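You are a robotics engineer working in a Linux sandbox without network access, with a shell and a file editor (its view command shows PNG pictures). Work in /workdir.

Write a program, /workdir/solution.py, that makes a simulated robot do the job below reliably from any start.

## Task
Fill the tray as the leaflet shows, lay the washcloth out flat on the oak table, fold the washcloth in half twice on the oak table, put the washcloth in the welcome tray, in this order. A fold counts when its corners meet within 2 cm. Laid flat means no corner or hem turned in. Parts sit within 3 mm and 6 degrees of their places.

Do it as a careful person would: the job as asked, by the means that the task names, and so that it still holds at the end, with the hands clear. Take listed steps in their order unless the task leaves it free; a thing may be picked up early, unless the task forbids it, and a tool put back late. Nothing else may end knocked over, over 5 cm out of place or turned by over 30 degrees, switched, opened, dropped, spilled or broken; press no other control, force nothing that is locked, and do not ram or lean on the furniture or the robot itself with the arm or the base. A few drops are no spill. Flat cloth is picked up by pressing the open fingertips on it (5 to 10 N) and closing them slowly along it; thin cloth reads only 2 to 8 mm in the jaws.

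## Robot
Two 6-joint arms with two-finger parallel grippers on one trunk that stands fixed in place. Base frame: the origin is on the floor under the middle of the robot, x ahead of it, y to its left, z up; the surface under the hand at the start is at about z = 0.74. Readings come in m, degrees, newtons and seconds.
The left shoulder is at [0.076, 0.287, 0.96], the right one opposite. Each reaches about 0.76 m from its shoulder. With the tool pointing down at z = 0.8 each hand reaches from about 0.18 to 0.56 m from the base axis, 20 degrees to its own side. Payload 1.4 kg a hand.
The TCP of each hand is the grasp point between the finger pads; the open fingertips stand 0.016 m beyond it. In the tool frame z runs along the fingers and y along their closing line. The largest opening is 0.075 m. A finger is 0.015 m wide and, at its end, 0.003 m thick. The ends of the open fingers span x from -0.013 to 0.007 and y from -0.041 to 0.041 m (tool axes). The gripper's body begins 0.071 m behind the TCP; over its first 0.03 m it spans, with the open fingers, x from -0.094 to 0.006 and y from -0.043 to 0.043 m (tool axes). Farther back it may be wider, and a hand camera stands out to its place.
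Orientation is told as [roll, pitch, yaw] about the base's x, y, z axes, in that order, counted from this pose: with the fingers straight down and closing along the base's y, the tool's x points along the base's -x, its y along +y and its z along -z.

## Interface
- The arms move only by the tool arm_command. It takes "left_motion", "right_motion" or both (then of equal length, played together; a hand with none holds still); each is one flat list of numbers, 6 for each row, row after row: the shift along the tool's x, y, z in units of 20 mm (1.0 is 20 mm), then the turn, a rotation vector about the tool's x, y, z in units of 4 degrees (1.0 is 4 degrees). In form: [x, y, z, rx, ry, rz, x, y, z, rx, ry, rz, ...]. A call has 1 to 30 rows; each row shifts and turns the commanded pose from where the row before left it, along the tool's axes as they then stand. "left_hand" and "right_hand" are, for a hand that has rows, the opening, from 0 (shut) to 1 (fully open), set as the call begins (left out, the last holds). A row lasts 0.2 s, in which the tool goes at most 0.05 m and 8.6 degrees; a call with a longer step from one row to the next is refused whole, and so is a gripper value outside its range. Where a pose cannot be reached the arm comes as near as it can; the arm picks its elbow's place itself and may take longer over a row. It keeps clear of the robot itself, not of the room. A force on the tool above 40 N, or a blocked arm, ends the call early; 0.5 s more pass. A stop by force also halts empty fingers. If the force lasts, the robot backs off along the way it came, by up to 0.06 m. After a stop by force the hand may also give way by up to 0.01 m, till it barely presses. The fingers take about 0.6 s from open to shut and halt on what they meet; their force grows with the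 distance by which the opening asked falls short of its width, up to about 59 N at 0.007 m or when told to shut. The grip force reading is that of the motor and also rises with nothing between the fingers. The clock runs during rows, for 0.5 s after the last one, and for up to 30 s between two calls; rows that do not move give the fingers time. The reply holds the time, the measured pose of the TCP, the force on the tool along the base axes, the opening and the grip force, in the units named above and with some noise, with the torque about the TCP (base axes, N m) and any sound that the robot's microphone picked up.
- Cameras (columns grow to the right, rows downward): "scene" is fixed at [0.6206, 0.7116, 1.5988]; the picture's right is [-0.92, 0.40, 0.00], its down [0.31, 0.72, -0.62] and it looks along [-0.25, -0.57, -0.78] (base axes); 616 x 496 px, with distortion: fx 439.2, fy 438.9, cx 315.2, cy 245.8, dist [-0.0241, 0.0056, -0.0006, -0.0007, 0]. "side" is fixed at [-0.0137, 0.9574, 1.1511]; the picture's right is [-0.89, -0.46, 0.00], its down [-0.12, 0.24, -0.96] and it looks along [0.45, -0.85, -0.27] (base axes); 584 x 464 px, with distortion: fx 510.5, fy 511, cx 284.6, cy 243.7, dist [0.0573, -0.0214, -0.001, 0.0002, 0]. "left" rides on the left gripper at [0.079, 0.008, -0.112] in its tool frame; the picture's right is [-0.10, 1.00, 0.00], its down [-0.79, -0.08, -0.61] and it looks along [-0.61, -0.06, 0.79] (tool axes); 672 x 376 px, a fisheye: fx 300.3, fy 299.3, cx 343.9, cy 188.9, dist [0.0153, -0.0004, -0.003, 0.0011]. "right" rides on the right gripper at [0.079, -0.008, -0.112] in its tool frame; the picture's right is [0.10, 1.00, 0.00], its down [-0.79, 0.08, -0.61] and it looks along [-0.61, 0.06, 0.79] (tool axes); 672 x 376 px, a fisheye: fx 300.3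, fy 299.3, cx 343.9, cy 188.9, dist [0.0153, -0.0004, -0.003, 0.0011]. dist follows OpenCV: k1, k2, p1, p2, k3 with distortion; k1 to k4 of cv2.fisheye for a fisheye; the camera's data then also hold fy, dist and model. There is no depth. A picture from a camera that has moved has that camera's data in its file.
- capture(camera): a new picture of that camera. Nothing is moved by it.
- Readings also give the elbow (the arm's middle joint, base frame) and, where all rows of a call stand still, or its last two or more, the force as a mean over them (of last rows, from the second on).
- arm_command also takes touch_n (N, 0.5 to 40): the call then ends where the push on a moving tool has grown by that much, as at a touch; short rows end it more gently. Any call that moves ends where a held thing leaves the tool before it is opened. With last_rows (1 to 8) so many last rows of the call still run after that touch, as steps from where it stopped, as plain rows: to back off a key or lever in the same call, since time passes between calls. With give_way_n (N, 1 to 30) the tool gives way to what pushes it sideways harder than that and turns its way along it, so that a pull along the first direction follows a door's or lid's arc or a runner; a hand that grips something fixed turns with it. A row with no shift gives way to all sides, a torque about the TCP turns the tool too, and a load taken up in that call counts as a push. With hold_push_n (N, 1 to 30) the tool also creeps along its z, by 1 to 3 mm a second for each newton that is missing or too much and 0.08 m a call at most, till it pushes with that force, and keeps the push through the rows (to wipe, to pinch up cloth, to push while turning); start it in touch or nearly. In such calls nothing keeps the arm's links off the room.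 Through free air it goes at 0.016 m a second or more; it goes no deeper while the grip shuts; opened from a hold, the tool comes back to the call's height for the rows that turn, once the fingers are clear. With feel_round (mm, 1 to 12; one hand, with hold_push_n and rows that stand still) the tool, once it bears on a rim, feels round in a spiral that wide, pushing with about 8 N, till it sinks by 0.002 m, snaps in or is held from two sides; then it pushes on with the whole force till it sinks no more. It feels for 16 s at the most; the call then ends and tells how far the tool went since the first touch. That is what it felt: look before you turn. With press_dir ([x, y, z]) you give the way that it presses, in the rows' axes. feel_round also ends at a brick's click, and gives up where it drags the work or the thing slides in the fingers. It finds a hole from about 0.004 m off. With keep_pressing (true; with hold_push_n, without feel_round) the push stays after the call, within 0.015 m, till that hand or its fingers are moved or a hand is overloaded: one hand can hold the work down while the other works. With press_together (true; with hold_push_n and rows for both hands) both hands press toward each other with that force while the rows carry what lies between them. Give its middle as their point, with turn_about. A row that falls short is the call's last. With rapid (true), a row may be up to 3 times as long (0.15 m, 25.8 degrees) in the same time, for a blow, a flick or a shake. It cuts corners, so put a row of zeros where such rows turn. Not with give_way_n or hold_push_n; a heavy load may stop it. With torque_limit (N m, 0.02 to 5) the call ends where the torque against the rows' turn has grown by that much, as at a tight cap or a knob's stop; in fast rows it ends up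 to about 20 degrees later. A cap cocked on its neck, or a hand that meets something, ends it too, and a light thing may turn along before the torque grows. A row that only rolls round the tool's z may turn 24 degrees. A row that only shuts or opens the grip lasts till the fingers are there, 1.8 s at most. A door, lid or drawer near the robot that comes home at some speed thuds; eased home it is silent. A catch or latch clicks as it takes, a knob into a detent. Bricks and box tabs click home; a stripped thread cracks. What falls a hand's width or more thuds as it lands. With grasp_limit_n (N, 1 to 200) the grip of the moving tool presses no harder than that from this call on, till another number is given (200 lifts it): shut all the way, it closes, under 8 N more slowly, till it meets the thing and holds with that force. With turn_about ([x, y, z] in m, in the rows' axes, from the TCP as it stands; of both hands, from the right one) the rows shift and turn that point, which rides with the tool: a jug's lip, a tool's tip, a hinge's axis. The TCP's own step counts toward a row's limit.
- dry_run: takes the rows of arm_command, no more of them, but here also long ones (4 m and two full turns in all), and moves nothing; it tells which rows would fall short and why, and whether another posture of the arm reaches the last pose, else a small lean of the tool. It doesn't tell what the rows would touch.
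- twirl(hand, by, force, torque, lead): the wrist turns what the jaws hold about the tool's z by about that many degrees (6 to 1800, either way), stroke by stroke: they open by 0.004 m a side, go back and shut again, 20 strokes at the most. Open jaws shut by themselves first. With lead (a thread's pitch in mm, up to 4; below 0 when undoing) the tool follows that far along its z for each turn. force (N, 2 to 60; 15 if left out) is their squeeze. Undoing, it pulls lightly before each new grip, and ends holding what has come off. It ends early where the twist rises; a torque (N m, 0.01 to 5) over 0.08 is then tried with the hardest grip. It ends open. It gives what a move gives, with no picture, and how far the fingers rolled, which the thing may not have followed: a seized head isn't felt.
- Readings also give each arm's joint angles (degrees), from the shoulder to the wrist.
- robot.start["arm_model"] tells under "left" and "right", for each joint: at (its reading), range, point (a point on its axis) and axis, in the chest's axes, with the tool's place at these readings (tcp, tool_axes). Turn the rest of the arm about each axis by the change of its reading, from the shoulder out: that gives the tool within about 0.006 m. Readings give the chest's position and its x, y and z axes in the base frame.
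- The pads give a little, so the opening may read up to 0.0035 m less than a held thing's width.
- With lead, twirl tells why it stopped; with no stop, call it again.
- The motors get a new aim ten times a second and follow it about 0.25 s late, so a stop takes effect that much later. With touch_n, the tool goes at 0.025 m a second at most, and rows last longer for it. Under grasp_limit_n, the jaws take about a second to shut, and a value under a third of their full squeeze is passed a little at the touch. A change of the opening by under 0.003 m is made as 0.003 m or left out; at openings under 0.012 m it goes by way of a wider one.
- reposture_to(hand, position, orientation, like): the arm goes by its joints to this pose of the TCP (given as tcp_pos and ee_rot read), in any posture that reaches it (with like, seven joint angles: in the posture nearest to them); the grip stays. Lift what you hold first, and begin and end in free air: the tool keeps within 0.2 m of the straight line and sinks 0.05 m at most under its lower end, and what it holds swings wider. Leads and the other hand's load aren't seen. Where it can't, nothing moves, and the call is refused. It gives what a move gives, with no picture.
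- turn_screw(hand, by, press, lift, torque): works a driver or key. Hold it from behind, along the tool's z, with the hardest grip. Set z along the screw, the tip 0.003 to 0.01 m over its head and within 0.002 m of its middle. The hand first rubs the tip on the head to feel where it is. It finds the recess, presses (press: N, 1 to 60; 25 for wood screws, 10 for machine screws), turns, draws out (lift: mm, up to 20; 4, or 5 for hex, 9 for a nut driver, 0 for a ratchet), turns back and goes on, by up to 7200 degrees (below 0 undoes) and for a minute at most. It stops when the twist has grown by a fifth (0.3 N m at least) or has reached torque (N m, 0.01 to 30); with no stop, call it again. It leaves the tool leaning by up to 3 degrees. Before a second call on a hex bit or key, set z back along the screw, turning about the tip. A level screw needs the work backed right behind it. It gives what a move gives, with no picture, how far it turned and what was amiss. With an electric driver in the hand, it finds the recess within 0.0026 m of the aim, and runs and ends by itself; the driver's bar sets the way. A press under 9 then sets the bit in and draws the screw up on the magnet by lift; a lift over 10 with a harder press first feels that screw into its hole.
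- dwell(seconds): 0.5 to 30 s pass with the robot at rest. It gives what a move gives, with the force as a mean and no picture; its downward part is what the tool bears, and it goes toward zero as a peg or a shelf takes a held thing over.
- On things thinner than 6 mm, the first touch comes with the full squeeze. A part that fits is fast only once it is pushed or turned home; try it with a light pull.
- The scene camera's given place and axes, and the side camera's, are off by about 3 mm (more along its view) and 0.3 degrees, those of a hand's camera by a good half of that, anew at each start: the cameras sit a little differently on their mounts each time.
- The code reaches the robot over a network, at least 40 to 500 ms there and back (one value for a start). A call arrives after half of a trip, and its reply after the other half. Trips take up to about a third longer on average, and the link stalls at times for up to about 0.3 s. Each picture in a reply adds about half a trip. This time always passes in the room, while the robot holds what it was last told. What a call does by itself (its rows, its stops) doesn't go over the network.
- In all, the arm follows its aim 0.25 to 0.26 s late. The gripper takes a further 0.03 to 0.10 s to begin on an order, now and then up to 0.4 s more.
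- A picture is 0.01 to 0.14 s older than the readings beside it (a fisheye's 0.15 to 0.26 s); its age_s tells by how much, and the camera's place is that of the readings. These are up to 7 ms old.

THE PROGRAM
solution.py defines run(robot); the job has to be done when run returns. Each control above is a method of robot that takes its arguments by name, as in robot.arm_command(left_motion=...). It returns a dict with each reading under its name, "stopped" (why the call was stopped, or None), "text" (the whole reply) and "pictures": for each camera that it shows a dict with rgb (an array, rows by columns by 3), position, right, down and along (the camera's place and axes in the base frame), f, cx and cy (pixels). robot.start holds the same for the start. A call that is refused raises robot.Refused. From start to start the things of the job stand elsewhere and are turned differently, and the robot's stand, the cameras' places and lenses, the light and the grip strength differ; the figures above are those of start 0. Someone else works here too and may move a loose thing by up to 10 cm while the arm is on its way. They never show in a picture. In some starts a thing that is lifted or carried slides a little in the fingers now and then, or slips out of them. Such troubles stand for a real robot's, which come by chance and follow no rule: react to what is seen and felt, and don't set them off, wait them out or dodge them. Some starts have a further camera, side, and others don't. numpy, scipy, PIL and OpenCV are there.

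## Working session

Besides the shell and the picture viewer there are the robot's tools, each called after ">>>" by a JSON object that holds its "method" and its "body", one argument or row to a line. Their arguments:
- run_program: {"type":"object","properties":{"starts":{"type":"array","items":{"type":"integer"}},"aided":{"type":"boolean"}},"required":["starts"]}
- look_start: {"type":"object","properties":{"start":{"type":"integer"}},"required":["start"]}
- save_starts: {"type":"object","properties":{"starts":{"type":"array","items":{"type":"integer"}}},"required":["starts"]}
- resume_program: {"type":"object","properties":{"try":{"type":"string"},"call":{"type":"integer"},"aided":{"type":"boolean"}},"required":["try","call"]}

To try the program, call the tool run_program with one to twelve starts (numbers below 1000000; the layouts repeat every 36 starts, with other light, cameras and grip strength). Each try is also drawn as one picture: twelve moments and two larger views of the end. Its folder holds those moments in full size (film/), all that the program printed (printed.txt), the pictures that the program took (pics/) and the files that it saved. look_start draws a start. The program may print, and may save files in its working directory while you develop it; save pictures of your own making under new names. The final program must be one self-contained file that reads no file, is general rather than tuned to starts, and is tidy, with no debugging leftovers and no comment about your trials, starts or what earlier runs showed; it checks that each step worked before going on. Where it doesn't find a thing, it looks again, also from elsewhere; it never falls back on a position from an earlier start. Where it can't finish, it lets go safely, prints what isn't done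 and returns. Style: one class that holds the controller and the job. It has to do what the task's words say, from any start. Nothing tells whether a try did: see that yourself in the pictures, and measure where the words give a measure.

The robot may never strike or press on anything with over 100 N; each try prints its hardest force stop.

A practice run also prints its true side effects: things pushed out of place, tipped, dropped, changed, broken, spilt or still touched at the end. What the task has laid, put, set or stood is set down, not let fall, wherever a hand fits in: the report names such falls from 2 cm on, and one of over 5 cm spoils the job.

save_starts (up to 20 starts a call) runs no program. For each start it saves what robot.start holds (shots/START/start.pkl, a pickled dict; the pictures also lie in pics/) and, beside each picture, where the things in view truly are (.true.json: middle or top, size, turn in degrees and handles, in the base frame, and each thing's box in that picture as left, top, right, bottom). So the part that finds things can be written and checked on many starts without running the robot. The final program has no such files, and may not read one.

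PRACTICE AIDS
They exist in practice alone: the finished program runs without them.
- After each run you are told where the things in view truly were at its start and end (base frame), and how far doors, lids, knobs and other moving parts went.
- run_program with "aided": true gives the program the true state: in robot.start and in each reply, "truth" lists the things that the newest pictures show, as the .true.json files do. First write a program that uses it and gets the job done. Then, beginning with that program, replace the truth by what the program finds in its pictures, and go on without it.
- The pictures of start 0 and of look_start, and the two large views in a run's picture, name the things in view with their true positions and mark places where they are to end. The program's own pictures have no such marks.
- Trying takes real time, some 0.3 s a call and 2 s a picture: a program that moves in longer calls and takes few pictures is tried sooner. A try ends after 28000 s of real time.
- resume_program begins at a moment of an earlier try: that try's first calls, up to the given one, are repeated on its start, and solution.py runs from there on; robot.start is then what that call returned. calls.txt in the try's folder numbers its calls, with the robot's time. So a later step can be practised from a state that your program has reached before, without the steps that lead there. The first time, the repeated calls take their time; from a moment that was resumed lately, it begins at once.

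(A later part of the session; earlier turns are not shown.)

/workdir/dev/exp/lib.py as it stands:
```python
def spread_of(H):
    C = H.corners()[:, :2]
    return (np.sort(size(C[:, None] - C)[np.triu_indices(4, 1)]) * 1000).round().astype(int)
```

```bash
cd /workdir/dev; cat src/c_sight.py src/d_plan.py src/e_reach.py
```

```text
    # ------------------------------------------------------------------ cameras

    @staticmethod
    def given_axes(picture):
        return Rotation.from_matrix(np.array([picture["right"], picture["down"], picture["along"]]).T).as_matrix()

    def camera_pose(self, hand, place, axes):
        offset, facing_axes = self.mount[hand]
        return place + axes @ offset, axes @ facing_axes

    def view_of(self, camera, picture):
        """A picture with its camera's true pose and a mask of the pixels that show the room."""
        view = dict(picture, camera=camera, place=np.array(picture["position"]), axes=self.given_axes(picture))
        view["free"] = np.ones(picture["rgb"].shape[:2], bool)
        if camera in HANDS:
            offset, facing_axes = self.mount[camera]
            tool_axes = view["axes"] @ facing_axes.T
            view["q"] = self.solve(camera, view["place"] - tool_axes @ offset, tool_axes)
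            view["tool"] = self.true_pose(camera, view["q"])
            view["place"], view["axes"] = self.camera_pose(camera, *view["tool"])
            view["free"] = self.free_pixels(camera, view.setdefault("width", self.width(camera)))
        return view

    def look(self, camera):
        return self.view_of(camera, self.robot.capture(camera=camera)["pictures"][camera])

    def free_pixels(self, hand, width):
        """Pixels of a hand's camera that lie inside its lens circle and beside its gripper."""
        lens = self.robot.start["pictures"][hand]
        view = dict(lens, place=self.mount[hand][0], axes=self.mount[hand][1])
        free = np.zeros(lens["rgb"].shape[:2], np.uint8)
        cv2.circle(free, (int(lens["cx"]), int(lens["cy"])), 322, 1, -1)
        blade = np.array([[0.007, 0.004, 0.014], [0.009, 0.008, -0.02], [0.010, 0.026, -0.06], [0.010, 0.029, -0.072],
                          [-0.07, 0.02, -0.072], [-0.07, 0, -0.07], [-0.02, 0, 0], [-0.007, 0, 0.016], [0.005, 0, 0.017]])
        for side in (-1, 1):
            outline = self.project(view, (blade + [0, width / 2, 0]) * [1, side, 1])
            cv2.fillPoly(free, [np.round(outline).astype(np.int32)], 0)
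        cv2.rectangle(free, (150, 272), (550, free.shape[0]), 0, -1)
        return cv2.erode(free, np.ones((9, 9), np.uint8)) > 0

    @staticmethod
    def project(view, points):
        """Pixels of points in the room."""
        local = (np.asarray(points, float) - view["place"]) @ view["axes"]
        x, y, z, k = local[..., 0], local[..., 1], local[..., 2], view["dist"]
        if view["model"] == "fisheye":
            r = np.hypot(x, y) + 1e-12
            angle = np.arctan2(r, z)
            a2 = angle * angle
            scale = angle * (1 + a2 * (k[0] + a2 * (k[1] + a2 * (k[2] + a2 * k[3])))) / r
            x, y = x * scale, y * scale
        else:
            x, y = x / np.maximum(z, 1e-3), y / np.maximum(z, 1e-3)
            r2 = np.minimum(x * x + y * y, 2)
            scale = 1 + r2 * (k[0] + r2 * (k[1] + r2 * k[4]))
            x, y = (x * scale + 2 * k[2] * x * y + k[3] * (r2 + 2 * x * x),
                    y * scale + k[2] * (r2 + 2 * y * y) + 2 * k[3] * x * y)
        return np.stack([view["f"] * x + view["cx"], view["fy"] * y + view["cy"]], -1)

    @staticmethod
    def rays(view, pixels):
        """Unit directions in the room of pixels."""
        flat = np.asarray(pixels, float).reshape(-1, 1, 2)
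        lens = np.array([[view["f"], 0, view["cx"]], [0, view["fy"], view["cy"]], [0, 0, 1]])
        undo = cv2.fisheye.undistortPoints if view["model"] == "fisheye" else cv2.undistortPoints
        plane = undo(flat, lens, np.array(view["dist"], float))[:, 0]
        return (unit(np.c_[plane, np.ones(len(plane))]) @ view["axes"].T).reshape(np.shape(pixels)[:-1] + (3,))

    def on_level(self, view, pixels, z):
        """Points at height z that pixels show."""
        rays = self.rays(view, pixels)
        return view["place"] + rays * ((z - view["place"][2]) / np.minimum(rays[..., 2:], -1e-3))

    @staticmethod
    def sample(image, pixels):
        """Interpolated values of an image at pixels of any shape; zero outside it."""
        shape = pixels.shape[:-1]
        flat = pixels.reshape(-1, 2).astype(np.float32)
        grid = np.resize(flat, (-(-len(flat) // 1024), 1024, 2))
        values = cv2.remap(image.astype(np.float32, copy=False), grid, None, cv2.INTER_LINEAR)
        return values.reshape((-1,) + image.shape[2:])[:len(flat)].reshape(shape + image.shape[2:])

    @staticmethod
    def level_grid(low, high, z, cell):
        """Points of a level raster; the first index runs along x, the second along y."""
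        x, y = np.meshgrid(np.arange(low[0], high[0], cell), np.arange(low[1], high[1], cell), indexing="ij")
        return np.stack([x, y, np.full_like(x, z)], -1)

    def tints(self, view):
        """Per pixel: redness, blueness and brightness, as logarithms relative to the oak."""
        if "tints" not in view:
            log = np.log(cv2.GaussianBlur(view["rgb"].astype(np.float32), (0, 0), 0.7) + 6)
            tints = np.dstack([log[..., 0] - log[..., 1], log[..., 2] - log[..., 1], log[..., 1]])
            pixels = self.project(view, self.level_grid((0.25, -0.45), (0.7, 0.6), TABLE, 0.01))
            found = self.sample(tints, pixels)[self.sample(view["free"], pixels) > 0.99]
            oak = found[(abs(found[:, 0] - 0.17) < 0.17) & (abs(found[:, 1] + 0.32) < 0.2) & (found[:, 2] > 4)]
            known = self.oak.setdefault(view["camera"], [])
            if len(oak) > 100:
                known.append(np.median(oak[oak[:, 2] >= np.percentile(oak[:, 2], 40)], 0))
            view["tints"] = tints - np.median(known or [(0.17, -0.3, 5.2)], 0).astype(np.float32)
        return view["tints"]

    # ------------------------------------------------------------------ the tray, and the arms' flaws

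    def tray_points(self, local, tray=None):
        """Points of the tray's frame in the room."""
        x, y, yaw = self.tray if tray is None else tray
        return np.asarray(local, float) @ turn([0, 0, yaw]).T + [x, y, TABLE]

    def tray_local(self, points):
        """Points of the room in the tray's frame."""
        return (points - self.tray_points([0, 0, 0])) @ turn([0, 0, self.tray[2]])

    @staticmethod
    def tray_edges():
        """Points on the edges of the tray's top, their directions off the top, and which are its outline."""
        points, normals, outer = [], [], []
        for (middle, half_x, half_y), sign, step in (((0, 0.1497, 0.1046), 1, 0.006), (BAY, -1, 0.006), (RECESS, -1, 0.004)):
            for nx, ny in ((1, 0), (-1, 0), (0, 1), (0, -1)):
                run = half_y if nx else half_x
                for t in np.linspace(0.004 - run, run - 0.004, int(2 * run / step)):
                    points.append([middle + nx * half_x + abs(ny) * t, ny * half_y + abs(nx) * t, TRAY_TOP])
                    normals.append([sign * nx, sign * ny, 0])
                    outer.append(sign > 0)
        for y, out in itertools.product(HOLE_Y, toward(np.arange(24) * 15.0)):
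            points.append(HOLE_R * out + [HOLE_X, y, TRAY_TOP])
            normals.append(-out)
            outer.append(False)
        return np.array(points), np.array(normals, float), np.array(outer)

    @staticmethod
    def slopes(view, blur):
        """Gradients of brightness and of redness, relative to the local level."""
        image = cv2.GaussianBlur(view["rgb"].astype(np.float32), (0, 0), blur)
        level = cv2.GaussianBlur(image, (0, 0), 6) + 8
        slope = np.stack([cv2.Sobel(image, cv2.CV_32F, 1, 0), cv2.Sobel(image, cv2.CV_32F, 0, 1)], -2) / (8 * level[..., None, :])
        return [slope @ np.float32(mix) * view["free"][..., None] for mix in ([0.4, 0.45, 0.15], [1.3, -1.7, -0.1])]

    def edge_pixels(self, view, points, normals, tangents):
        """Pixels of edge points and the unit normals of those edges in the picture."""
        pixels = self.project(view, points)
        along = self.project(view, points + 1e-3 * tangents) - pixels
        across = unit(along[:, ::-1] * [1, -1])
        off = self.project(view, points + 1e-3 * normals) - pixels
        return pixels, across * np.sign((off * across).sum(1))[:, None]

    @staticmethod
    def peaks(response, offsets):
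        """Offset and strength of the best ridge in each column; strength 0 where it lies at an end."""
        best = (response * np.exp(-0.5 * (offsets[:, None] / offsets[-1]) ** 2)).argmax(0)
        height = response[best, np.arange(response.shape[1])]
        weight = np.clip(response - 0.6 * height, 0, None) * (abs(offsets[:, None] - offsets[best]) <= 1.5)
        inside = (best > 0) & (best < len(offsets) - 1)
        return (weight * offsets[:, None]).sum(0) / (weight.sum(0) + 1e-9), height * inside

    def fit_to_tray(self, view, search=0.0, leeway=(0.015, 0.1)):
        """The camera pose under which the tray's edges match the picture, or None.

        search is how many degrees to hunt around first; leeway is the trust in the given pose (m, rad).
        """
        local, normals, outer = self.tray_edges()
        points, normals = self.tray_points(local), normals @ turn([0, 0, self.tray[2]]).T
        tangents = np.cross(normals, UP)
        against_table = outer & (((view["place"] - points) * normals).sum(1) < 0.01)
        fit = dict(view)

        def response(slopes, pixels, across):
            bright, red = (-(self.sample(slope, pixels) * across).sum(-1) for slope in slopes)
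            return np.where(against_table, red, bright)

        if search:
            slopes, best = self.slopes(view, 2.0), -np.inf
            angles = np.radians(np.arange(-search, search + 0.1, 0.5))
            for roll in np.radians(np.arange(-(search // 3), search // 3 + 1) * 2):
                trial = dict(view, axes=view["axes"] @ turn([0, 0, roll]))
                pixels, across = self.edge_pixels(trial, points, normals, tangents)
                du, dv = ((self.project(dict(trial, axes=trial["axes"] @ turn(d)), points) - pixels) / 0.01
                          for d in ([0.01, 0, 0], [0, 0.01, 0]))
                shifted = pixels + angles[:, None, None, None] * du + angles[:, None, None] * dv
                score = np.tanh(response(slopes, shifted, across) / 0.05).sum(-1)
                if score.max() > best:
                    i, j = np.unravel_index(score.argmax(), score.shape)
                    best, fit["axes"] = score.max(), trial["axes"] @ turn([angles[i], angles[j], 0])
        slopes = self.slopes(view, 0.8)
        prior = np.diag(np.repeat(leeway, 3) ** -2.0)
        for reach in (7, 5, 4, 3, 2.5, 2, 2):
            pixels, across = self.edge_pixels(fit, points, normals, tangents)
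            offsets = np.arange(-reach, reach + 0.01, 0.25)
            miss, strength = self.peaks(response(slopes, pixels + offsets[:, None, None] * across, across), offsets)
            seen = self.sample(view["free"], pixels) > 0.99
            usable = seen & (strength > 0.025)
            effect = np.stack([((self.project(dict(fit, place=fit["place"] + d[:3], axes=turn(d[3:]) @ fit["axes"]), points)
                                 - pixels) * across).sum(1) / 1e-4 for d in np.eye(6) * 1e-4], 1)
            drift = np.r_[fit["place"] - view["place"], twist(fit["axes"] @ view["axes"].T)]
            weight = usable * 2.0
            for _ in range(6):
                information = effect.T @ (effect * weight[:, None])
                change = np.linalg.solve(information + prior, effect.T @ (weight * miss) - prior @ drift)
                rest = miss - effect @ change
                weight = 2 * usable / (1 + (4 * rest / reach) ** 2)
            fit["place"], fit["axes"] = fit["place"] + change[:3], turn(change[3:]) @ fit["axes"]
        fit["information"], fit["matched"], fit["seen"] = information, (usable & (abs(rest) < 1)).sum(), seen.sum()
        return fit if fit["matched"] > max(70, 0.45 * fit["seen"]) else None

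    def spot_tray(self, view):
        """Rough x, y and yaw of the tray from its colour and its dark holes, or None."""
        cell = 0.005
        grid = self.level_grid((0.1, -0.65), (0.85, 0.35), TABLE + TRAY_TOP, cell)
        pixels = self.project(view, grid)
        red, blue, bright = np.moveaxis(self.sample(self.tints(view), pixels), -1, 0)
        seen = self.sample(view["free"], pixels) > 0.99
        teak = (red > 0.16) & (red < 0.62) & (blue < -0.03) & (bright > -1.7)
        oak = (abs(red) < 0.1) & (abs(blue) < 0.15) & (bright > -0.6)
        x, y = np.meshgrid(np.arange(-44, 45) * cell, np.arange(-44, 45) * cell, indexing="ij")
        best = (0.3, None)
        for yaw in np.radians(np.arange(-30, 31, 3)):
            beyond = np.maximum(abs(x * np.cos(yaw) + y * np.sin(yaw)) - TRAY_HALF[0], abs(y * np.cos(yaw) - x * np.sin(yaw)) - TRAY_HALF[1])
            inside, ring = np.float32(beyond < 0), np.float32((beyond > 0.005) & (beyond < 0.035))
            score = (cv2.filter2D(np.float32(teak & seen) - np.float32(oak & seen), -1, inside / inside.sum())
                     + cv2.filter2D(np.float32(oak & seen) - np.float32(teak & seen), -1, 0.5 * ring / ring.sum()))
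            if score.max() > best[0]:
                best = score.max(), np.r_[grid.reshape(-1, 3)[score.argmax(), :2], yaw]
        return best[1]

    def learn_from(self, view, search=0.0):
        """Fit a hand's picture to the tray and keep it for the calibration."""
        fit = self.fit_to_tray(view, search)
        if fit is not None:
            spread = 4 * np.linalg.inv(fit["information"] + np.eye(6)) + np.diag([0.0005] * 3 + [0.0012] * 3) ** 2
            frame = turn([0, 0, self.tray[2]])
            self.sightings.append(dict(
                hand=view["camera"], q=view["q"], place=frame.T @ (fit["place"] - self.tray_points([0, 0, 0])),
                axes=frame.T @ fit["axes"], weight=np.linalg.cholesky(np.linalg.inv(spread)).T))
        return fit

    def calibrate(self):
        """The flaws of both arms and the tray's pose that best explain all sightings of the tray."""
        count = len(FLAW_MEAN)
        groups = {hand: {key: np.array([s[key] for s in self.sightings if s["hand"] == hand])
                         for key in ("q", "place", "axes", "weight")} for hand in HANDS}

        def residuals(x):
            parts = [x[3:]]
            for k, (hand, group) in enumerate(groups.items()):
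                if len(group["q"]):
                    flaw = FLAW_MEAN + FLAW_SPREAD * x[3 + k * count:3 + (k + 1) * count]
                    place, axes = self.camera_pose(hand, *self.true_pose(hand, group["q"], flaw))
                    seen_axes = turn([0, 0, x[2]]) @ group["axes"]
                    miss = np.c_[self.tray_points(group["place"], x[:3]) - place, twist(seen_axes @ axes.transpose(0, 2, 1))]
                    parts.append((group["weight"] @ miss[..., None]).ravel())
            return np.concatenate(parts)

        start = np.concatenate([self.tray] + [(self.flaw[hand] - FLAW_MEAN) / FLAW_SPREAD for hand in HANDS])
        scale = np.r_[0.005, 0.005, 0.01, np.ones(2 * count)]
        x = optimize.least_squares(residuals, start, x_scale=scale, loss="soft_l1", f_scale=2.5, max_nfev=12).x
        self.tray = x[:3]
        for k, hand in enumerate(HANDS):
            self.flaw[hand] = FLAW_MEAN + FLAW_SPREAD * x[3 + k * count:3 + (k + 1) * count]

    # ------------------------------------------------------------------ keeping clear

    def body(self, hand, q, width):
        """Centres and radii of balls that cover the hand and the arm at these joint readings."""
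        place, axes = self.true_pose(hand, q)
        shoulder, elbow, end, wrist = self.chain(hand, q)[2]
        finger = FINGER + [0, width / 2, 0]
        local = np.concatenate([finger, finger * [1, -1, 1], BALLS[:, :3]])
        points = place[..., None, :] + local @ np.swapaxes(axes, -1, -2)
        links = np.stack([elbow + share * (end - elbow) for share in (0, 0.25, 0.5, 0.75, 1)], -2)
        return np.concatenate([points, links], -2), np.r_[np.zeros(2 * len(finger)), BALLS[:, 3], np.full(5, 0.045)]

    def ground(self, points):
        """Distance from points to the table and the tray."""
        height = points[..., 2] - TABLE
        if self.tray is None:
            return height
        local = self.tray_local(points)
        solid = np.maximum((abs(local[..., :2]) - TRAY_HALF).max(-1), height - TRAY_TOP)
        bay = np.maximum((abs(local[..., :2] - (BAY[0], 0)) - BAY[1:]).max(-1), BAY_FLOOR - height)
        return np.minimum(height, np.maximum(solid, -bay))

    def gap(self, points, skip=()):
        """Distance from points to the things that are known to stand on the table."""
        gaps = np.ones(points.shape[:-1])
        for name, thing in self.things.items():
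            for x, y, radius, top in thing["posts"] * (name not in skip):
                gaps = np.minimum(gaps, np.maximum(np.hypot(points[..., 0] - x, points[..., 1] - y) - radius, points[..., 2] - top))
        return gaps

    def trunk(self, hand, q, points):
        """Distance from the points of an arm's body to the robot's plate and pole and to both upper arms."""
        x, y, z = np.moveaxis(points, -1, 0)
        beyond = np.stack([x, abs(y), z], -1) - PLATE
        gaps = np.minimum(size(np.clip(beyond, 0, None)) + np.minimum(beyond.max(-1), 0), np.hypot(x, y) - 0.01)
        own = self.upper_arm(hand, q, points)
        own[..., -5:] = 1
        return np.minimum(np.minimum(gaps, own), self.upper_arm(OTHER[hand], self.joints(OTHER[hand]), points) - 0.035)

    def upper_arm(self, hand, q, points):
        """Distance from points to an arm's base and upper arm."""
        shoulder, elbow = (joint[..., None, :] for joint in self.chain(hand, q)[2][:2])
        along = np.clip(((points - shoulder) * unit(elbow - shoulder)).sum(-1, keepdims=True), 0, self.arm[hand]["upper"])
        base = self.arm[hand]["base"]
        return np.minimum(size(points - shoulder - along * unit(elbow - shoulder)) - 0.035,
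                          np.maximum(size(points[..., :2] - base[:2]) - 0.06, points[..., 2] - base[2] - 0.02))

    def room(self, hand, q, width=None, skip=(), low=False):
        """Free distance round an arm at these joint readings; below zero where it touches or cannot go.

        Unless low, it has to keep above everything that may stand on the table.
        """
        points, radii = self.body(hand, q, self.width(hand) if width is None else width)
        if low:
            ground = self.ground(points)
            gaps = np.where((radii == 0) & (ground > 0), 1, ground)
        else:
            gaps = points[..., 2] - TABLE - CLUTTER
        gaps = np.minimum(gaps, self.gap(points, skip))
        gaps = np.minimum(gaps, self.backdrop + 0.25 * (points[..., 2] - TABLE) - points[..., 0])
        room = (np.minimum(gaps, self.trunk(hand, q, points) - GUARD) - radii).min(-1)
        for posture in self.shunned[hand]:
            room = np.where(abs(q - posture)[..., :5].max(-1) < 0.1, -1, room)
        if "arm" not in skip:
            other = OTHER[hand]
            room = np.minimum(room, self.apart((points, radii), self.body(other, self.joints(other), self.width(other))) - 0.05)
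        return np.minimum(room, (self.slack(hand, q) - 1.5) / 100)

    @staticmethod
    def apart(one, other):
        """Least distance between two bodies."""
        coarse = np.r_[1, 9, 16, 24, 30, 32, 36, 38:49]
        spans = size(one[0][..., coarse, None, :] - other[0][..., None, coarse, :])
        return (spans - one[1][coarse, None] - other[1][coarse]).min((-1, -2))

    def route(self, hand, goal, step=0.04, below=0.0, skip=()):
        """A free joint track to a posture, arching over what is in the way; None if there is none."""
        start = self.solve(hand, *self.aim[hand])
        share = np.linspace(0, 1, 41)[:, None]
        arch = np.sin(np.pi * share) ** 0.7
        for rise, fold, swing in itertools.product((0, 0.12, 0.25, 0.4, 0.6), (0, -0.3, 0.3), (0, -0.4)):
            track = start + share * (goal - start) + arch * [swing, -rise, fold, 0, 0, 0]
            room = self.room(hand, track, skip=skip)
            place, axes = self.true_pose(hand, track)
            if below:
                room = np.minimum(room, place[:, 2] - below - TABLE - CLUTTER + 0.01)
            if room[-1] > -0.005 and room.min() >= min(0.02, room[0] - 0.002, room[-1] - 0.002):
                spin = np.degrees(size(twist(axes[1:] @ axes[:-1].transpose(0, 2, 1))))
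                rows = np.r_[0, np.cumsum(np.maximum(size(np.diff(place, axis=0)) / step, spin / min(7.5, 250 * step)) + 1e-6)]
                marks = np.linspace(0, rows[-1], int(rows[-1]) + 2)[1:]
                return np.stack([np.interp(marks, rows, joint) for joint in track.T], 1)
        return None

    def travel(self, hand, goal, grip=None, **options):
        """Take an arm to a posture through free air; the other one makes way unless it is at work."""
        track = self.route(hand, goal, **options)
        if track is None and OTHER[hand] not in self.busy:
            self.park(OTHER[hand])
            track = self.route(hand, goal, **options)
        if track is None:
            raise RuntimeError(f"no free way for the {hand} arm")
        if self.play({hand: track}, None if grip is None else {hand: grip}):
            raise RuntimeError(f"the {hand} arm was stopped on its way")

    def rest(self, hand):
        """The posture in which an arm is out of the way."""
        side = self.arm[hand]["side"]
        return self.solve(hand, np.array([0.25, -0.5 * side, 1.02]), facing(-45 * side, -10))

    def park(self, hand):
        if not np.allclose(self.joints(hand), self.rest(hand), atol=0.1):
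            track = self.route(hand, self.rest(hand))
            if track is None or self.play({hand: track}):
                raise RuntimeError(f"the {hand} arm cannot get out of the way")

    # ------------------------------------------------------------------ choosing where to look from

    def vantage(self, hand, points, distance, slant, unlike, differ, count=2500):
        """A posture whose camera shows the points from about this far and this many degrees off the vertical.

        unlike holds earlier views to differ from, by a chord of directions. Returns its cost, the posture and the share of the points shown.
        """
        points = np.asarray(points, float).reshape(-1, 3)
        middle, dice = points.mean(0), self.dice
        offset, facing_axes = self.mount[hand]
        lens = dict(self.robot.start["pictures"][hand], place=np.zeros(3), axes=np.eye(3))
        free = cv2.erode(np.pad(self.free_pixels(hand, JAW).astype(np.uint8), 1), np.ones((25, 25), np.uint8))[1:-1, 1:-1]
        pixels = dice.permutation(np.argwhere(free[::4, ::4]))[:count, ::-1] * 4.0
        out = heading(middle - self.arm[hand]["base"])
        tilt = facing(out, dice.uniform(-60, 25, count), dice.uniform(-35, 35, count))
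        axes = tilt @ turn(dice.uniform(-2, 2, count)[:, None] * UP)
        sight = ((axes @ facing_axes) @ self.rays(lens, pixels)[..., None])[..., 0]
        far = dice.uniform(0.85, 1.5, count)
        q = self.joints_for(hand, middle - sight * (distance * far)[:, None] - axes @ offset, axes)
        cost = abs(np.degrees(np.arccos(-sight[:, 2])) - slant) / 40 + abs(np.log(far)) * 1.5
        cost += abs(q - self.joints(hand)).max(1) * 0.1
        for view in unlike:
            cost += np.clip(1 - size(sight - unit(middle - view["place"])) / differ, 0, 1) * differ / 0.6
            if view["camera"] == hand:
                cost += 0.5 * np.clip(1 - abs(q[:, 5] - view["q"][5]), 0, 1)
        usable = self.slack(hand, q) > 4
        if not usable.any():
            return np.inf, None, 0.0
        q, cost = q[usable], cost[usable]
        place, axes = self.camera_pose(hand, *self.true_pose(hand, q))
        shown = self.sample(free, self.project(dict(lens, place=place[:, None], axes=axes), points)).mean(1)
        cost += 4 * (1 - shown)
        order = np.argsort(cost)[:300]
        line = middle + unit(place[order] - middle)[:, None] * np.arange(0.04, 0.2, 0.015)[:, None]
        blocked = self.gap(line)
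        if OTHER[hand] in self.busy:
            balls, radii = self.body(OTHER[hand], self.joints(OTHER[hand]), self.width(OTHER[hand]))
            blocked = np.minimum(blocked, (size(line[..., None, :] - balls) - radii).min(-1))
        cost[order] += 1.5 * ramp(blocked.min(1), 0.015, 0)
        order = order[self.room(hand, q[order], JAW, skip=["arm"] * (OTHER[hand] not in self.busy)) > 0.02]
        order = order[np.argsort(cost[order])]
        return (cost[order[0]], q[order[0]], shown[order[0]]) if len(order) else (np.inf, None, 0.0)

    def observe(self, hands, points, distance, slant=0.0, unlike=(), differ=0.6):
        """Take the better placed of these hands to where its camera shows the points, and look; None if neither can."""
        for _ in range(3):
            options = {hand: self.vantage(hand, points, distance, slant, unlike, differ) for hand in hands if hand not in self.busy}
            hand = min(options, key=lambda hand: options[hand][0] + 0.2 * (hand != self.last_moved))
            _, q, shown = options[hand]
            if shown < 0.3:
                break
            try:
                if OTHER[hand] not in self.busy:
                    self.park(OTHER[hand])
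                self.travel(hand, q, JAW)
                return self.look(hand)
            except RuntimeError:
                self.shunned[hand].append(q)
        return None

    @staticmethod
    def patch(middle, half, z=TABLE):
        """Points that span a level square or rectangle."""
        return spot(middle, z) + np.array(list(itertools.product((-1, 0, 1), (-1, 0, 1), [0]))) * spot(np.ones(2) * half, 0)

    def find_tray(self):
        """Rough pose of the tray, from the first pictures or else from a look round."""
        views = [self.view_of(name, picture) for name, picture in self.robot.start["pictures"].items() if name != "side"]
        views.sort(key=lambda view: view["camera"] != "scene")
        for view in views:
            self.tray = self.spot_tray(view)
            if self.tray is not None:
                return
        for hand, y in (("right", -0.25), ("left", 0.1), ("right", -0.45)):
            view = self.observe([hand], self.patch((0.45, y), 0.2), 0.45, 15)
            self.tray = view and self.spot_tray(view)
            if self.tray is not None:
                return
        raise RuntimeError("the tray is not to be seen")

    def get_bearings(self):
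        """Look at the tray from many postures of each arm, to learn where it is and how the arms err."""
        self.find_tray()
        self.backdrop = self.tray[0] + 0.34
        views = []
        for hand in ("right", "left"):
            fitted = []
            for attempt in range(12):
                outline = self.tray_points([[x, y, TRAY_TOP] for x in (-0.14, 0, 0.14) for y in (-0.1, 0, 0.1)])
                view = self.observe([hand], outline, (0.3, 0.22)[attempt % 2], (20, 35, 10)[attempt % 3], fitted)
                if view is None:
                    continue
                if not self.sightings:
                    rough = self.spot_tray(view)
                    self.tray = self.tray if rough is None else rough
                if self.learn_from(view, 3 if fitted else 7) is not None:
                    self.calibrate()
                    fitted.append(view)
                if len(fitted) == 6:
                    break
            else:
                raise RuntimeError(f"the {hand} camera cannot make out the tray")
            views += fitted
        return [self.view_of(view["camera"], view) for view in views]

    def eased(self, hand, place, axes, width=0.02, skip=("arm",)):
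        """The least tilt of these tool axes with which a hand is comfortable at a place."""
        tilts = np.array([lean * toward(way) for lean in range(0, 76, 5) for way in range(0, 360, 30)])
        options = turn(np.radians(tilts)) @ axes
        q = self.joints_for(hand, np.asarray(place, float), options)
        cost = size(tilts) + 4 * np.clip(10 - self.slack(hand, q), 0, None) + 1000 * (self.room(hand, q, width, skip, low=True) < 0.005)
        return options[cost.argmin()]

    def bearing(self, hand, q, force):
        """Joint aims with which the tool, held up at these readings, pushes with this force."""
        tips = [place + TIP * axes[..., 2] for place, axes, *_ in (self.chain(hand, q), self.chain(hand, q + 1e-4 * np.eye(6)))]
        return q + (tips[1] - tips[0]) @ force / 1e-4 / STIFFNESS
```

```bash
cd /workdir/dev; cat devtools.py build.py; cat common.py
```

```text
import pickle, time, traceback, copy
NAMES = {'yellow flask': 'monoi flask', 'pink flask': 'lotion flask', 'blue flask': 'bath salts flask', 'vase': 'bud vase', 'flower': 'tiare flower', 'soap': 'guest soap', 'block': 'flower block'}
HALF = {'vase': .024, 'flower': .0335, 'soap': .012, 'block': .014}


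def view_truth(H, name):
    T = H.spy.log[-1].get("truth") or {}
    if NAMES[name] in T and "welcome tray" in H.spy.truth:
        t = H.spy.truth["welcome tray"]
        return H.tray_points((np.array(T[NAMES[name]]["centre"]) - spot(t["centre"], TABLE)) @ turn([0, 0, np.radians(t["yaw"] + 90)]))



RESUME = None


class Spy:
    """Development only: logs every call."""

    def __init__(self, robot):
        self.inner, self.start, self.log, self.calls = robot, robot.start, [], 0
        self.truth = {}
        self.note(robot.start)

    def note(self, reply):
        fresh = {t["name"] + (" top" if "top" in t else ""): t for t in reply.get("truth") or []}
        self.truth.update(fresh)
        return fresh

    def __getattr__(self, name):
        def call(**args):
            self.calls += 1
            try:
                reply = getattr(self.inner, name)(**args)
            except Exception as error:
                self.log.append(dict(n=self.calls, kind=name, args=args, error=str(error)))
                raise
            self.log.append(dict(n=self.calls, kind=name, args=args, truth=self.note(reply),
                                 reply={k: v for k, v in reply.items() if k not in ("pictures", "truth", "arm_model")}))
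            return reply
        call.__name__ = name
        return self.inner.Refused if name == "Refused" else call


class Dev(Housekeeper):
    def __init__(self, robot):
        spy = Spy(robot)
        self.spy, self.tag = spy, ""
        self.notes = open("notes.txt", "w")
        self.first_truth = robot.start.get("truth")
        super().__init__(spy)

    def say(self, *what):
        text = " ".join(np.array2string(w, precision=4, suppress_small=True, max_line_width=200) if isinstance(w, np.ndarray)
                        else f"{w:.4g}" if isinstance(w, float) else str(w) for w in what)
        print(f"[{self.spy.calls} t={self.now['t']:.0f}]", text, file=self.notes, flush=True)

    def look(self, camera):
        view = super().look(camera)
        self.spy.log[-1].update(tag=self.tag, flaw={h: f.copy() for h, f in self.flaw.items()}, width=view.get("width"),
                                tray=None if self.tray is None else np.array(self.tray), camera=camera, mind=self.mind())
        view["n"] = self.spy.calls
        return view

    def mind(self):
        return copy.deepcopy({k: v for k, v in self.__dict__.items() if k in ("things", "seated", "load", "busy", "tray", "site", "edge")})

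    def take(self, plan):
        self.tag = "take " + plan["name"]
        return super().take(plan)

    def insert(self, plan):
        self.tag = "seat " + plan["name"]
        return super().insert(plan)

    def set_down(self, plan, **k):
        self.tag = "lay " + plan["name"]
        return super().set_down(plan, **k)

    def true_offset(self, name):
        """truth: centre of a part from its seat, mm, and tilt"""
        T = self.spy.truth
        if NAMES[name] not in T: return None
        t = T["welcome tray"]
        c = (np.array(T[NAMES[name]]["centre"]) - spot(t["centre"], TABLE)) @ turn([0, 0, np.radians(t["yaw"] + 90)])
        return np.r_[(c - PARTS[name]["seat"] - HALF.get(name, .039) * UP) * 1000, T[NAMES[name]]["tilt"]].round()

    def sink(self, hand, depth):
        before = self.true_offset(self.load["name"]) if self.load and self.tag[:4] == "seat" else None
        super().sink(hand, depth)
        if before is not None: self.say("   true", before, "->", self.true_offset(self.load["name"]))

    def search(self, name):
        self.tag = "search " + name
        self.say("search", name)
        return super().search(name)

    def track(self, view, name, *a):
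        was = self.things[name]["place"]
        ok = super().track(view, name, *a)
        t = view_truth(self, name)
        self.say("  track", name, ok, ((self.things[name]["place"] - was) * 1000).round(1), "err", None if t is None else ((self.things[name]["place"] + self.things[name]["axes"][:, 2] * HALF.get(name, 0.039) - t) * 1000).round(1))
        return ok

    def check_load(self, *views):
        was = dict(self.load)
        super().check_load(*views)
        self.say("  load", len(views), ((self.load["place"] - was["place"]) * 1000).round(1), np.degrees(twist(self.load["axes"] @ was["axes"].T)).round(1), "w", self.width(was["hand"]) * 1000)

    def play(self, tracks, grip=None, **options):
        mind, first = self.mind(), len(self.spy.log)
        result = super().play(tracks, grip, **options)
        self.spy.log[first].update(mind=mind)
        self.spy.log[-1].update(tag=self.tag, aim=dict(self.aim), pose={h: self.pose(h) for h in HANDS})
        return result

    def own(self, p):
        T = [t for t in self.first_truth if t["name"] == "welcome tray" and "top" in t][0]["top"]
        return self.tray_points(np.array(p, float) - [T[0] + 0.047, T[1], TABLE])

    def corners(self, camera="scene"):
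        self.look(camera)
        return self.own(self.spy.truth["washcloth"]["own_corners"])

    def report(self, what, outline=None, *more):
        C = self.corners()
        if outline is not None:
            self.spy.log[-1].update(outline=outline, cloth_views=[v["n"] for v in self.cloth_views])
        self.spy.log[-1].update(report=what, corners=C)
        self.say(what, *more, "open", self.spy.truth["washcloth"]["lies_open"], "area", "" if outline is None else enclosed(outline) / CLOTH ** 2,
                 ((C - [0, 0, TABLE]) * 1000).round().astype(int).tolist())

    def state(self, hand, what=""):
        p, R = self.pose(hand)
        self.say(what, hand, "pos", p, "aim-read", (self.aim[hand][0] - self.reading(hand)[0]) * 1000, "F", np.array(self.now[hand + "_ft_force"]),
                 "w", self.width(hand) * 1000, "gf", self.now[hand + "_grip_force"], self.now["stopped"])

    def dump(self):
        state = {k: v for k, v in self.__dict__.items() if k not in ("robot", "spy", "notes", "now")}
        pickle.dump(dict(log=self.spy.log, state=state, start={k: v for k, v in self.spy.start.items()}), open("log.pkl", "wb"))
        print("cpu", round(time.process_time(), 1), "t", self.now["t"], "calls", self.spy.calls)

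    def restore(self, run, call):
        old = pickle.load(open(f"/workdir/runs/{run}/log.pkl", "rb"))
        self.spy.start = old["start"]
        self.spy.truth = {}
        for key in ("arm", "mount", "flaw", "tray", "sightings", "first_truth", "oak", "backdrop"):
            if key in old["state"]:
                setattr(self, key, old["state"][key])
        self.__dict__.update([e for e in old["log"] if e["n"] <= call + 1 and "mind" in e][-1]["mind"] if "oak" in old["state"] else {})
        self.aim = dict([e for e in old["log"] if e["n"] <= call and "aim" in e][-1]["aim"])
        self.spy.log = [dict(e, kind="old " + e["kind"]) for e in old["log"] if e["n"] <= call]


def run(robot):
    if RESUME:
        first, now = pickle.load(open(f"/workdir/runs/{RESUME[0]}/log.pkl", "rb"))["start"], robot.start

        class Shim:
            start = first

            def __getattr__(self, name):
                return getattr(robot, name)
        keeper = Dev(Shim())
        keeper.now = now
        keeper.restore(*RESUME)
        keeper.spy.calls = RESUME[1]
    else:
        keeper = Dev(robot)
    try:
        experiment(keeper)
    except Exception:
        print(traceback.format_exc()[-900:])
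    finally:
        keeper.dump()
import glob,sys
src=''.join(open(f).read() for f in sorted(glob.glob('/workdir/dev/src/*.py')))
open('/workdir/dev/job.py','w').write(src)
if len(sys.argv)>1:
    if sys.argv[1]!='final': src+='\n\n'+open('/workdir/dev/devtools.py').read()+'\n\n'+open('/workdir/dev/exp/lib.py').read()+'\n\n'+open('/workdir/dev/exp/'+sys.argv[1]+'.py').read()
    open('/workdir/solution.py','w').write(src)
    compile(src,'solution.py','exec')
import pickle, json, numpy as np, cv2, glob, os
def start(i): return pickle.load(open(f'/workdir/shots/{i}/start.pkl','rb'))
def truth(i):
    d={}
    for f in sorted(glob.glob(f'/workdir/shots/{i}/pics/*.true.json')):
        for t in json.load(open(f))['things']:
            k=t['name']+(' top' if 'top' in t else '')
            d.setdefault(k,t)
    return d
def save(name,rgb): cv2.imwrite('/workdir/v/'+name,cv2.cvtColor(np.ascontiguousarray(rgb).astype(np.uint8),cv2.COLOR_RGB2BGR))
def grid(ims,cols):
    h=max(i.shape[0] for i in ims); w=max(i.shape[1] for i in ims)
    rows=(len(ims)+cols-1)//cols
    g=np.zeros((rows*h,cols*w,3),np.uint8)
    for k,i in enumerate(ims):
        if i.ndim==2: i=np.dstack([i]*3)
        g[k//cols*h:k//cols*h+i.shape[0],k%cols*w:k%cols*w+i.shape[1]]=i
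    return g
def label(im,s,p=(4,16)):
    im=np.ascontiguousarray(im).copy()
    cv2.putText(im,str(s),p,cv2.FONT_HERSHEY_SIMPLEX,0.55,(0,0,0),3);cv2.putText(im,str(s),p,cv2.FONT_HERSHEY_SIMPLEX,0.55,(255,255,0),1);return im
def pic(run,name):
    b=f'/workdir/runs/{run}/pics/{name}'
    d=json.load(open(b+'.json'))
    for k in ('position','right','down','along','dist'): d[k]=np.array(d[k],float)
    d['rgb']=cv2.cvtColor(cv2.imread(b+'.png'),cv2.COLOR_BGR2RGB)
    return d
def picnames(run,cam=''):
    return sorted(os.path.basename(f)[:-4] for f in glob.glob(f'/workdir/runs/{run}/pics/*{cam}.png'))
class Fake:
    def __init__(s,st): s.start=st
def job(i):
    import job as jb
    return jb.Housekeeper(Fake(start(i)))
np.set_printoptions(linewidth=200,suppress=True,precision=3)
class Run:
    """A finished run, replayed offline."""
    def __init__(s,name):
        import job as jb
        if not os.path.isdir(f'/workdir/runs/{name}'): name=os.path.basename(sorted(glob.glob(f'/workdir/runs/{name}*'))[-1])
        s.name=name; d=pickle.load(open(f'/workdir/runs/{name}/log.pkl','rb')); s.log=d['log']; s.state=d['state']
        s.H=jb.Housekeeper(Fake(d['start'])); s.H.__dict__.update({k:v for k,v in d['state'].items() if k in ('flaw','tray','things','sightings','arm','mount','backdrop')})
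        caps=[e for e in s.log if e['kind']=='capture']
        names=sorted(picnames(name),key=lambda n:int(n.split('_')[0]))
        for e,n in zip(caps[::-1],names[::-1]): e['file']=n
        s.looks=[e for e in caps if 'camera' in e]
        T=[t for t in d['start'].get('truth') or [] if t['name']=='welcome tray' and 'top' in t]
        s.true_tray=np.array(T[0]['top'][:2])+[.047,0] if T else None
    def own(s,p,tray=None):
        if s.true_tray is None: s.true_tray=np.array(truth(int(s.name.split('start')[1].split('_')[0])%36)['welcome tray top']['top'][:2])+[.047,0]
        return s.H.tray_points(np.array(p,float)-[*s.true_tray,.74],tray)
    def view(s,e,final=False):
        if isinstance(e,int): e=[x for x in s.looks if x['n']<=e][-1]
        p=pic(s.name,e['file']); assert e['file'].endswith(e['camera']); p.setdefault('model','pinhole')
        if e['width'] is not None: p['width']=e['width']
        s.H.flaw=s.state['flaw'] if final else e['flaw']
        if 'mind' in e: s.H.__dict__.update(__import__('copy').deepcopy(e['mind']))
        v=s.H.view_of(e['camera'],p); v['n']=e['n']; v['tag']=e['tag']; v['truth']=e['truth']; return v
    def views(s,f=lambda e:True,final=False): return [s.view(e,final) for e in s.looks if f(e)]
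def mark(H,v,pts,col=(255,255,0),im=None,r=3,k=1):
    im=v['rgb'].copy() if im is None else im
    for p in H.project(v,np.array(pts,float).reshape(-1,3)): cv2.circle(im,(int((p[0]+.5)*k),int((p[1]+.5)*k)),r,col,1)
    return im
def ortho(H,v,c,half,cell,z=0.742):
    g=H.level_grid((c[0]-half,c[1]-half),(c[0]+half-1e-9,c[1]+half-1e-9),z,cell)[::-1,::-1]
    px=H.project(v,g); im=H.sample(v['rgb'],px)*np.where(H.sample(v['free'],px)>.99,1,.3)[...,None]
    return np.ascontiguousarray(im.clip(0,255).astype(np.uint8))
def opix(p,c,half,cell): return (int((c[1]+half-p[1])/cell),int((c[0]+half-p[0])/cell))
```

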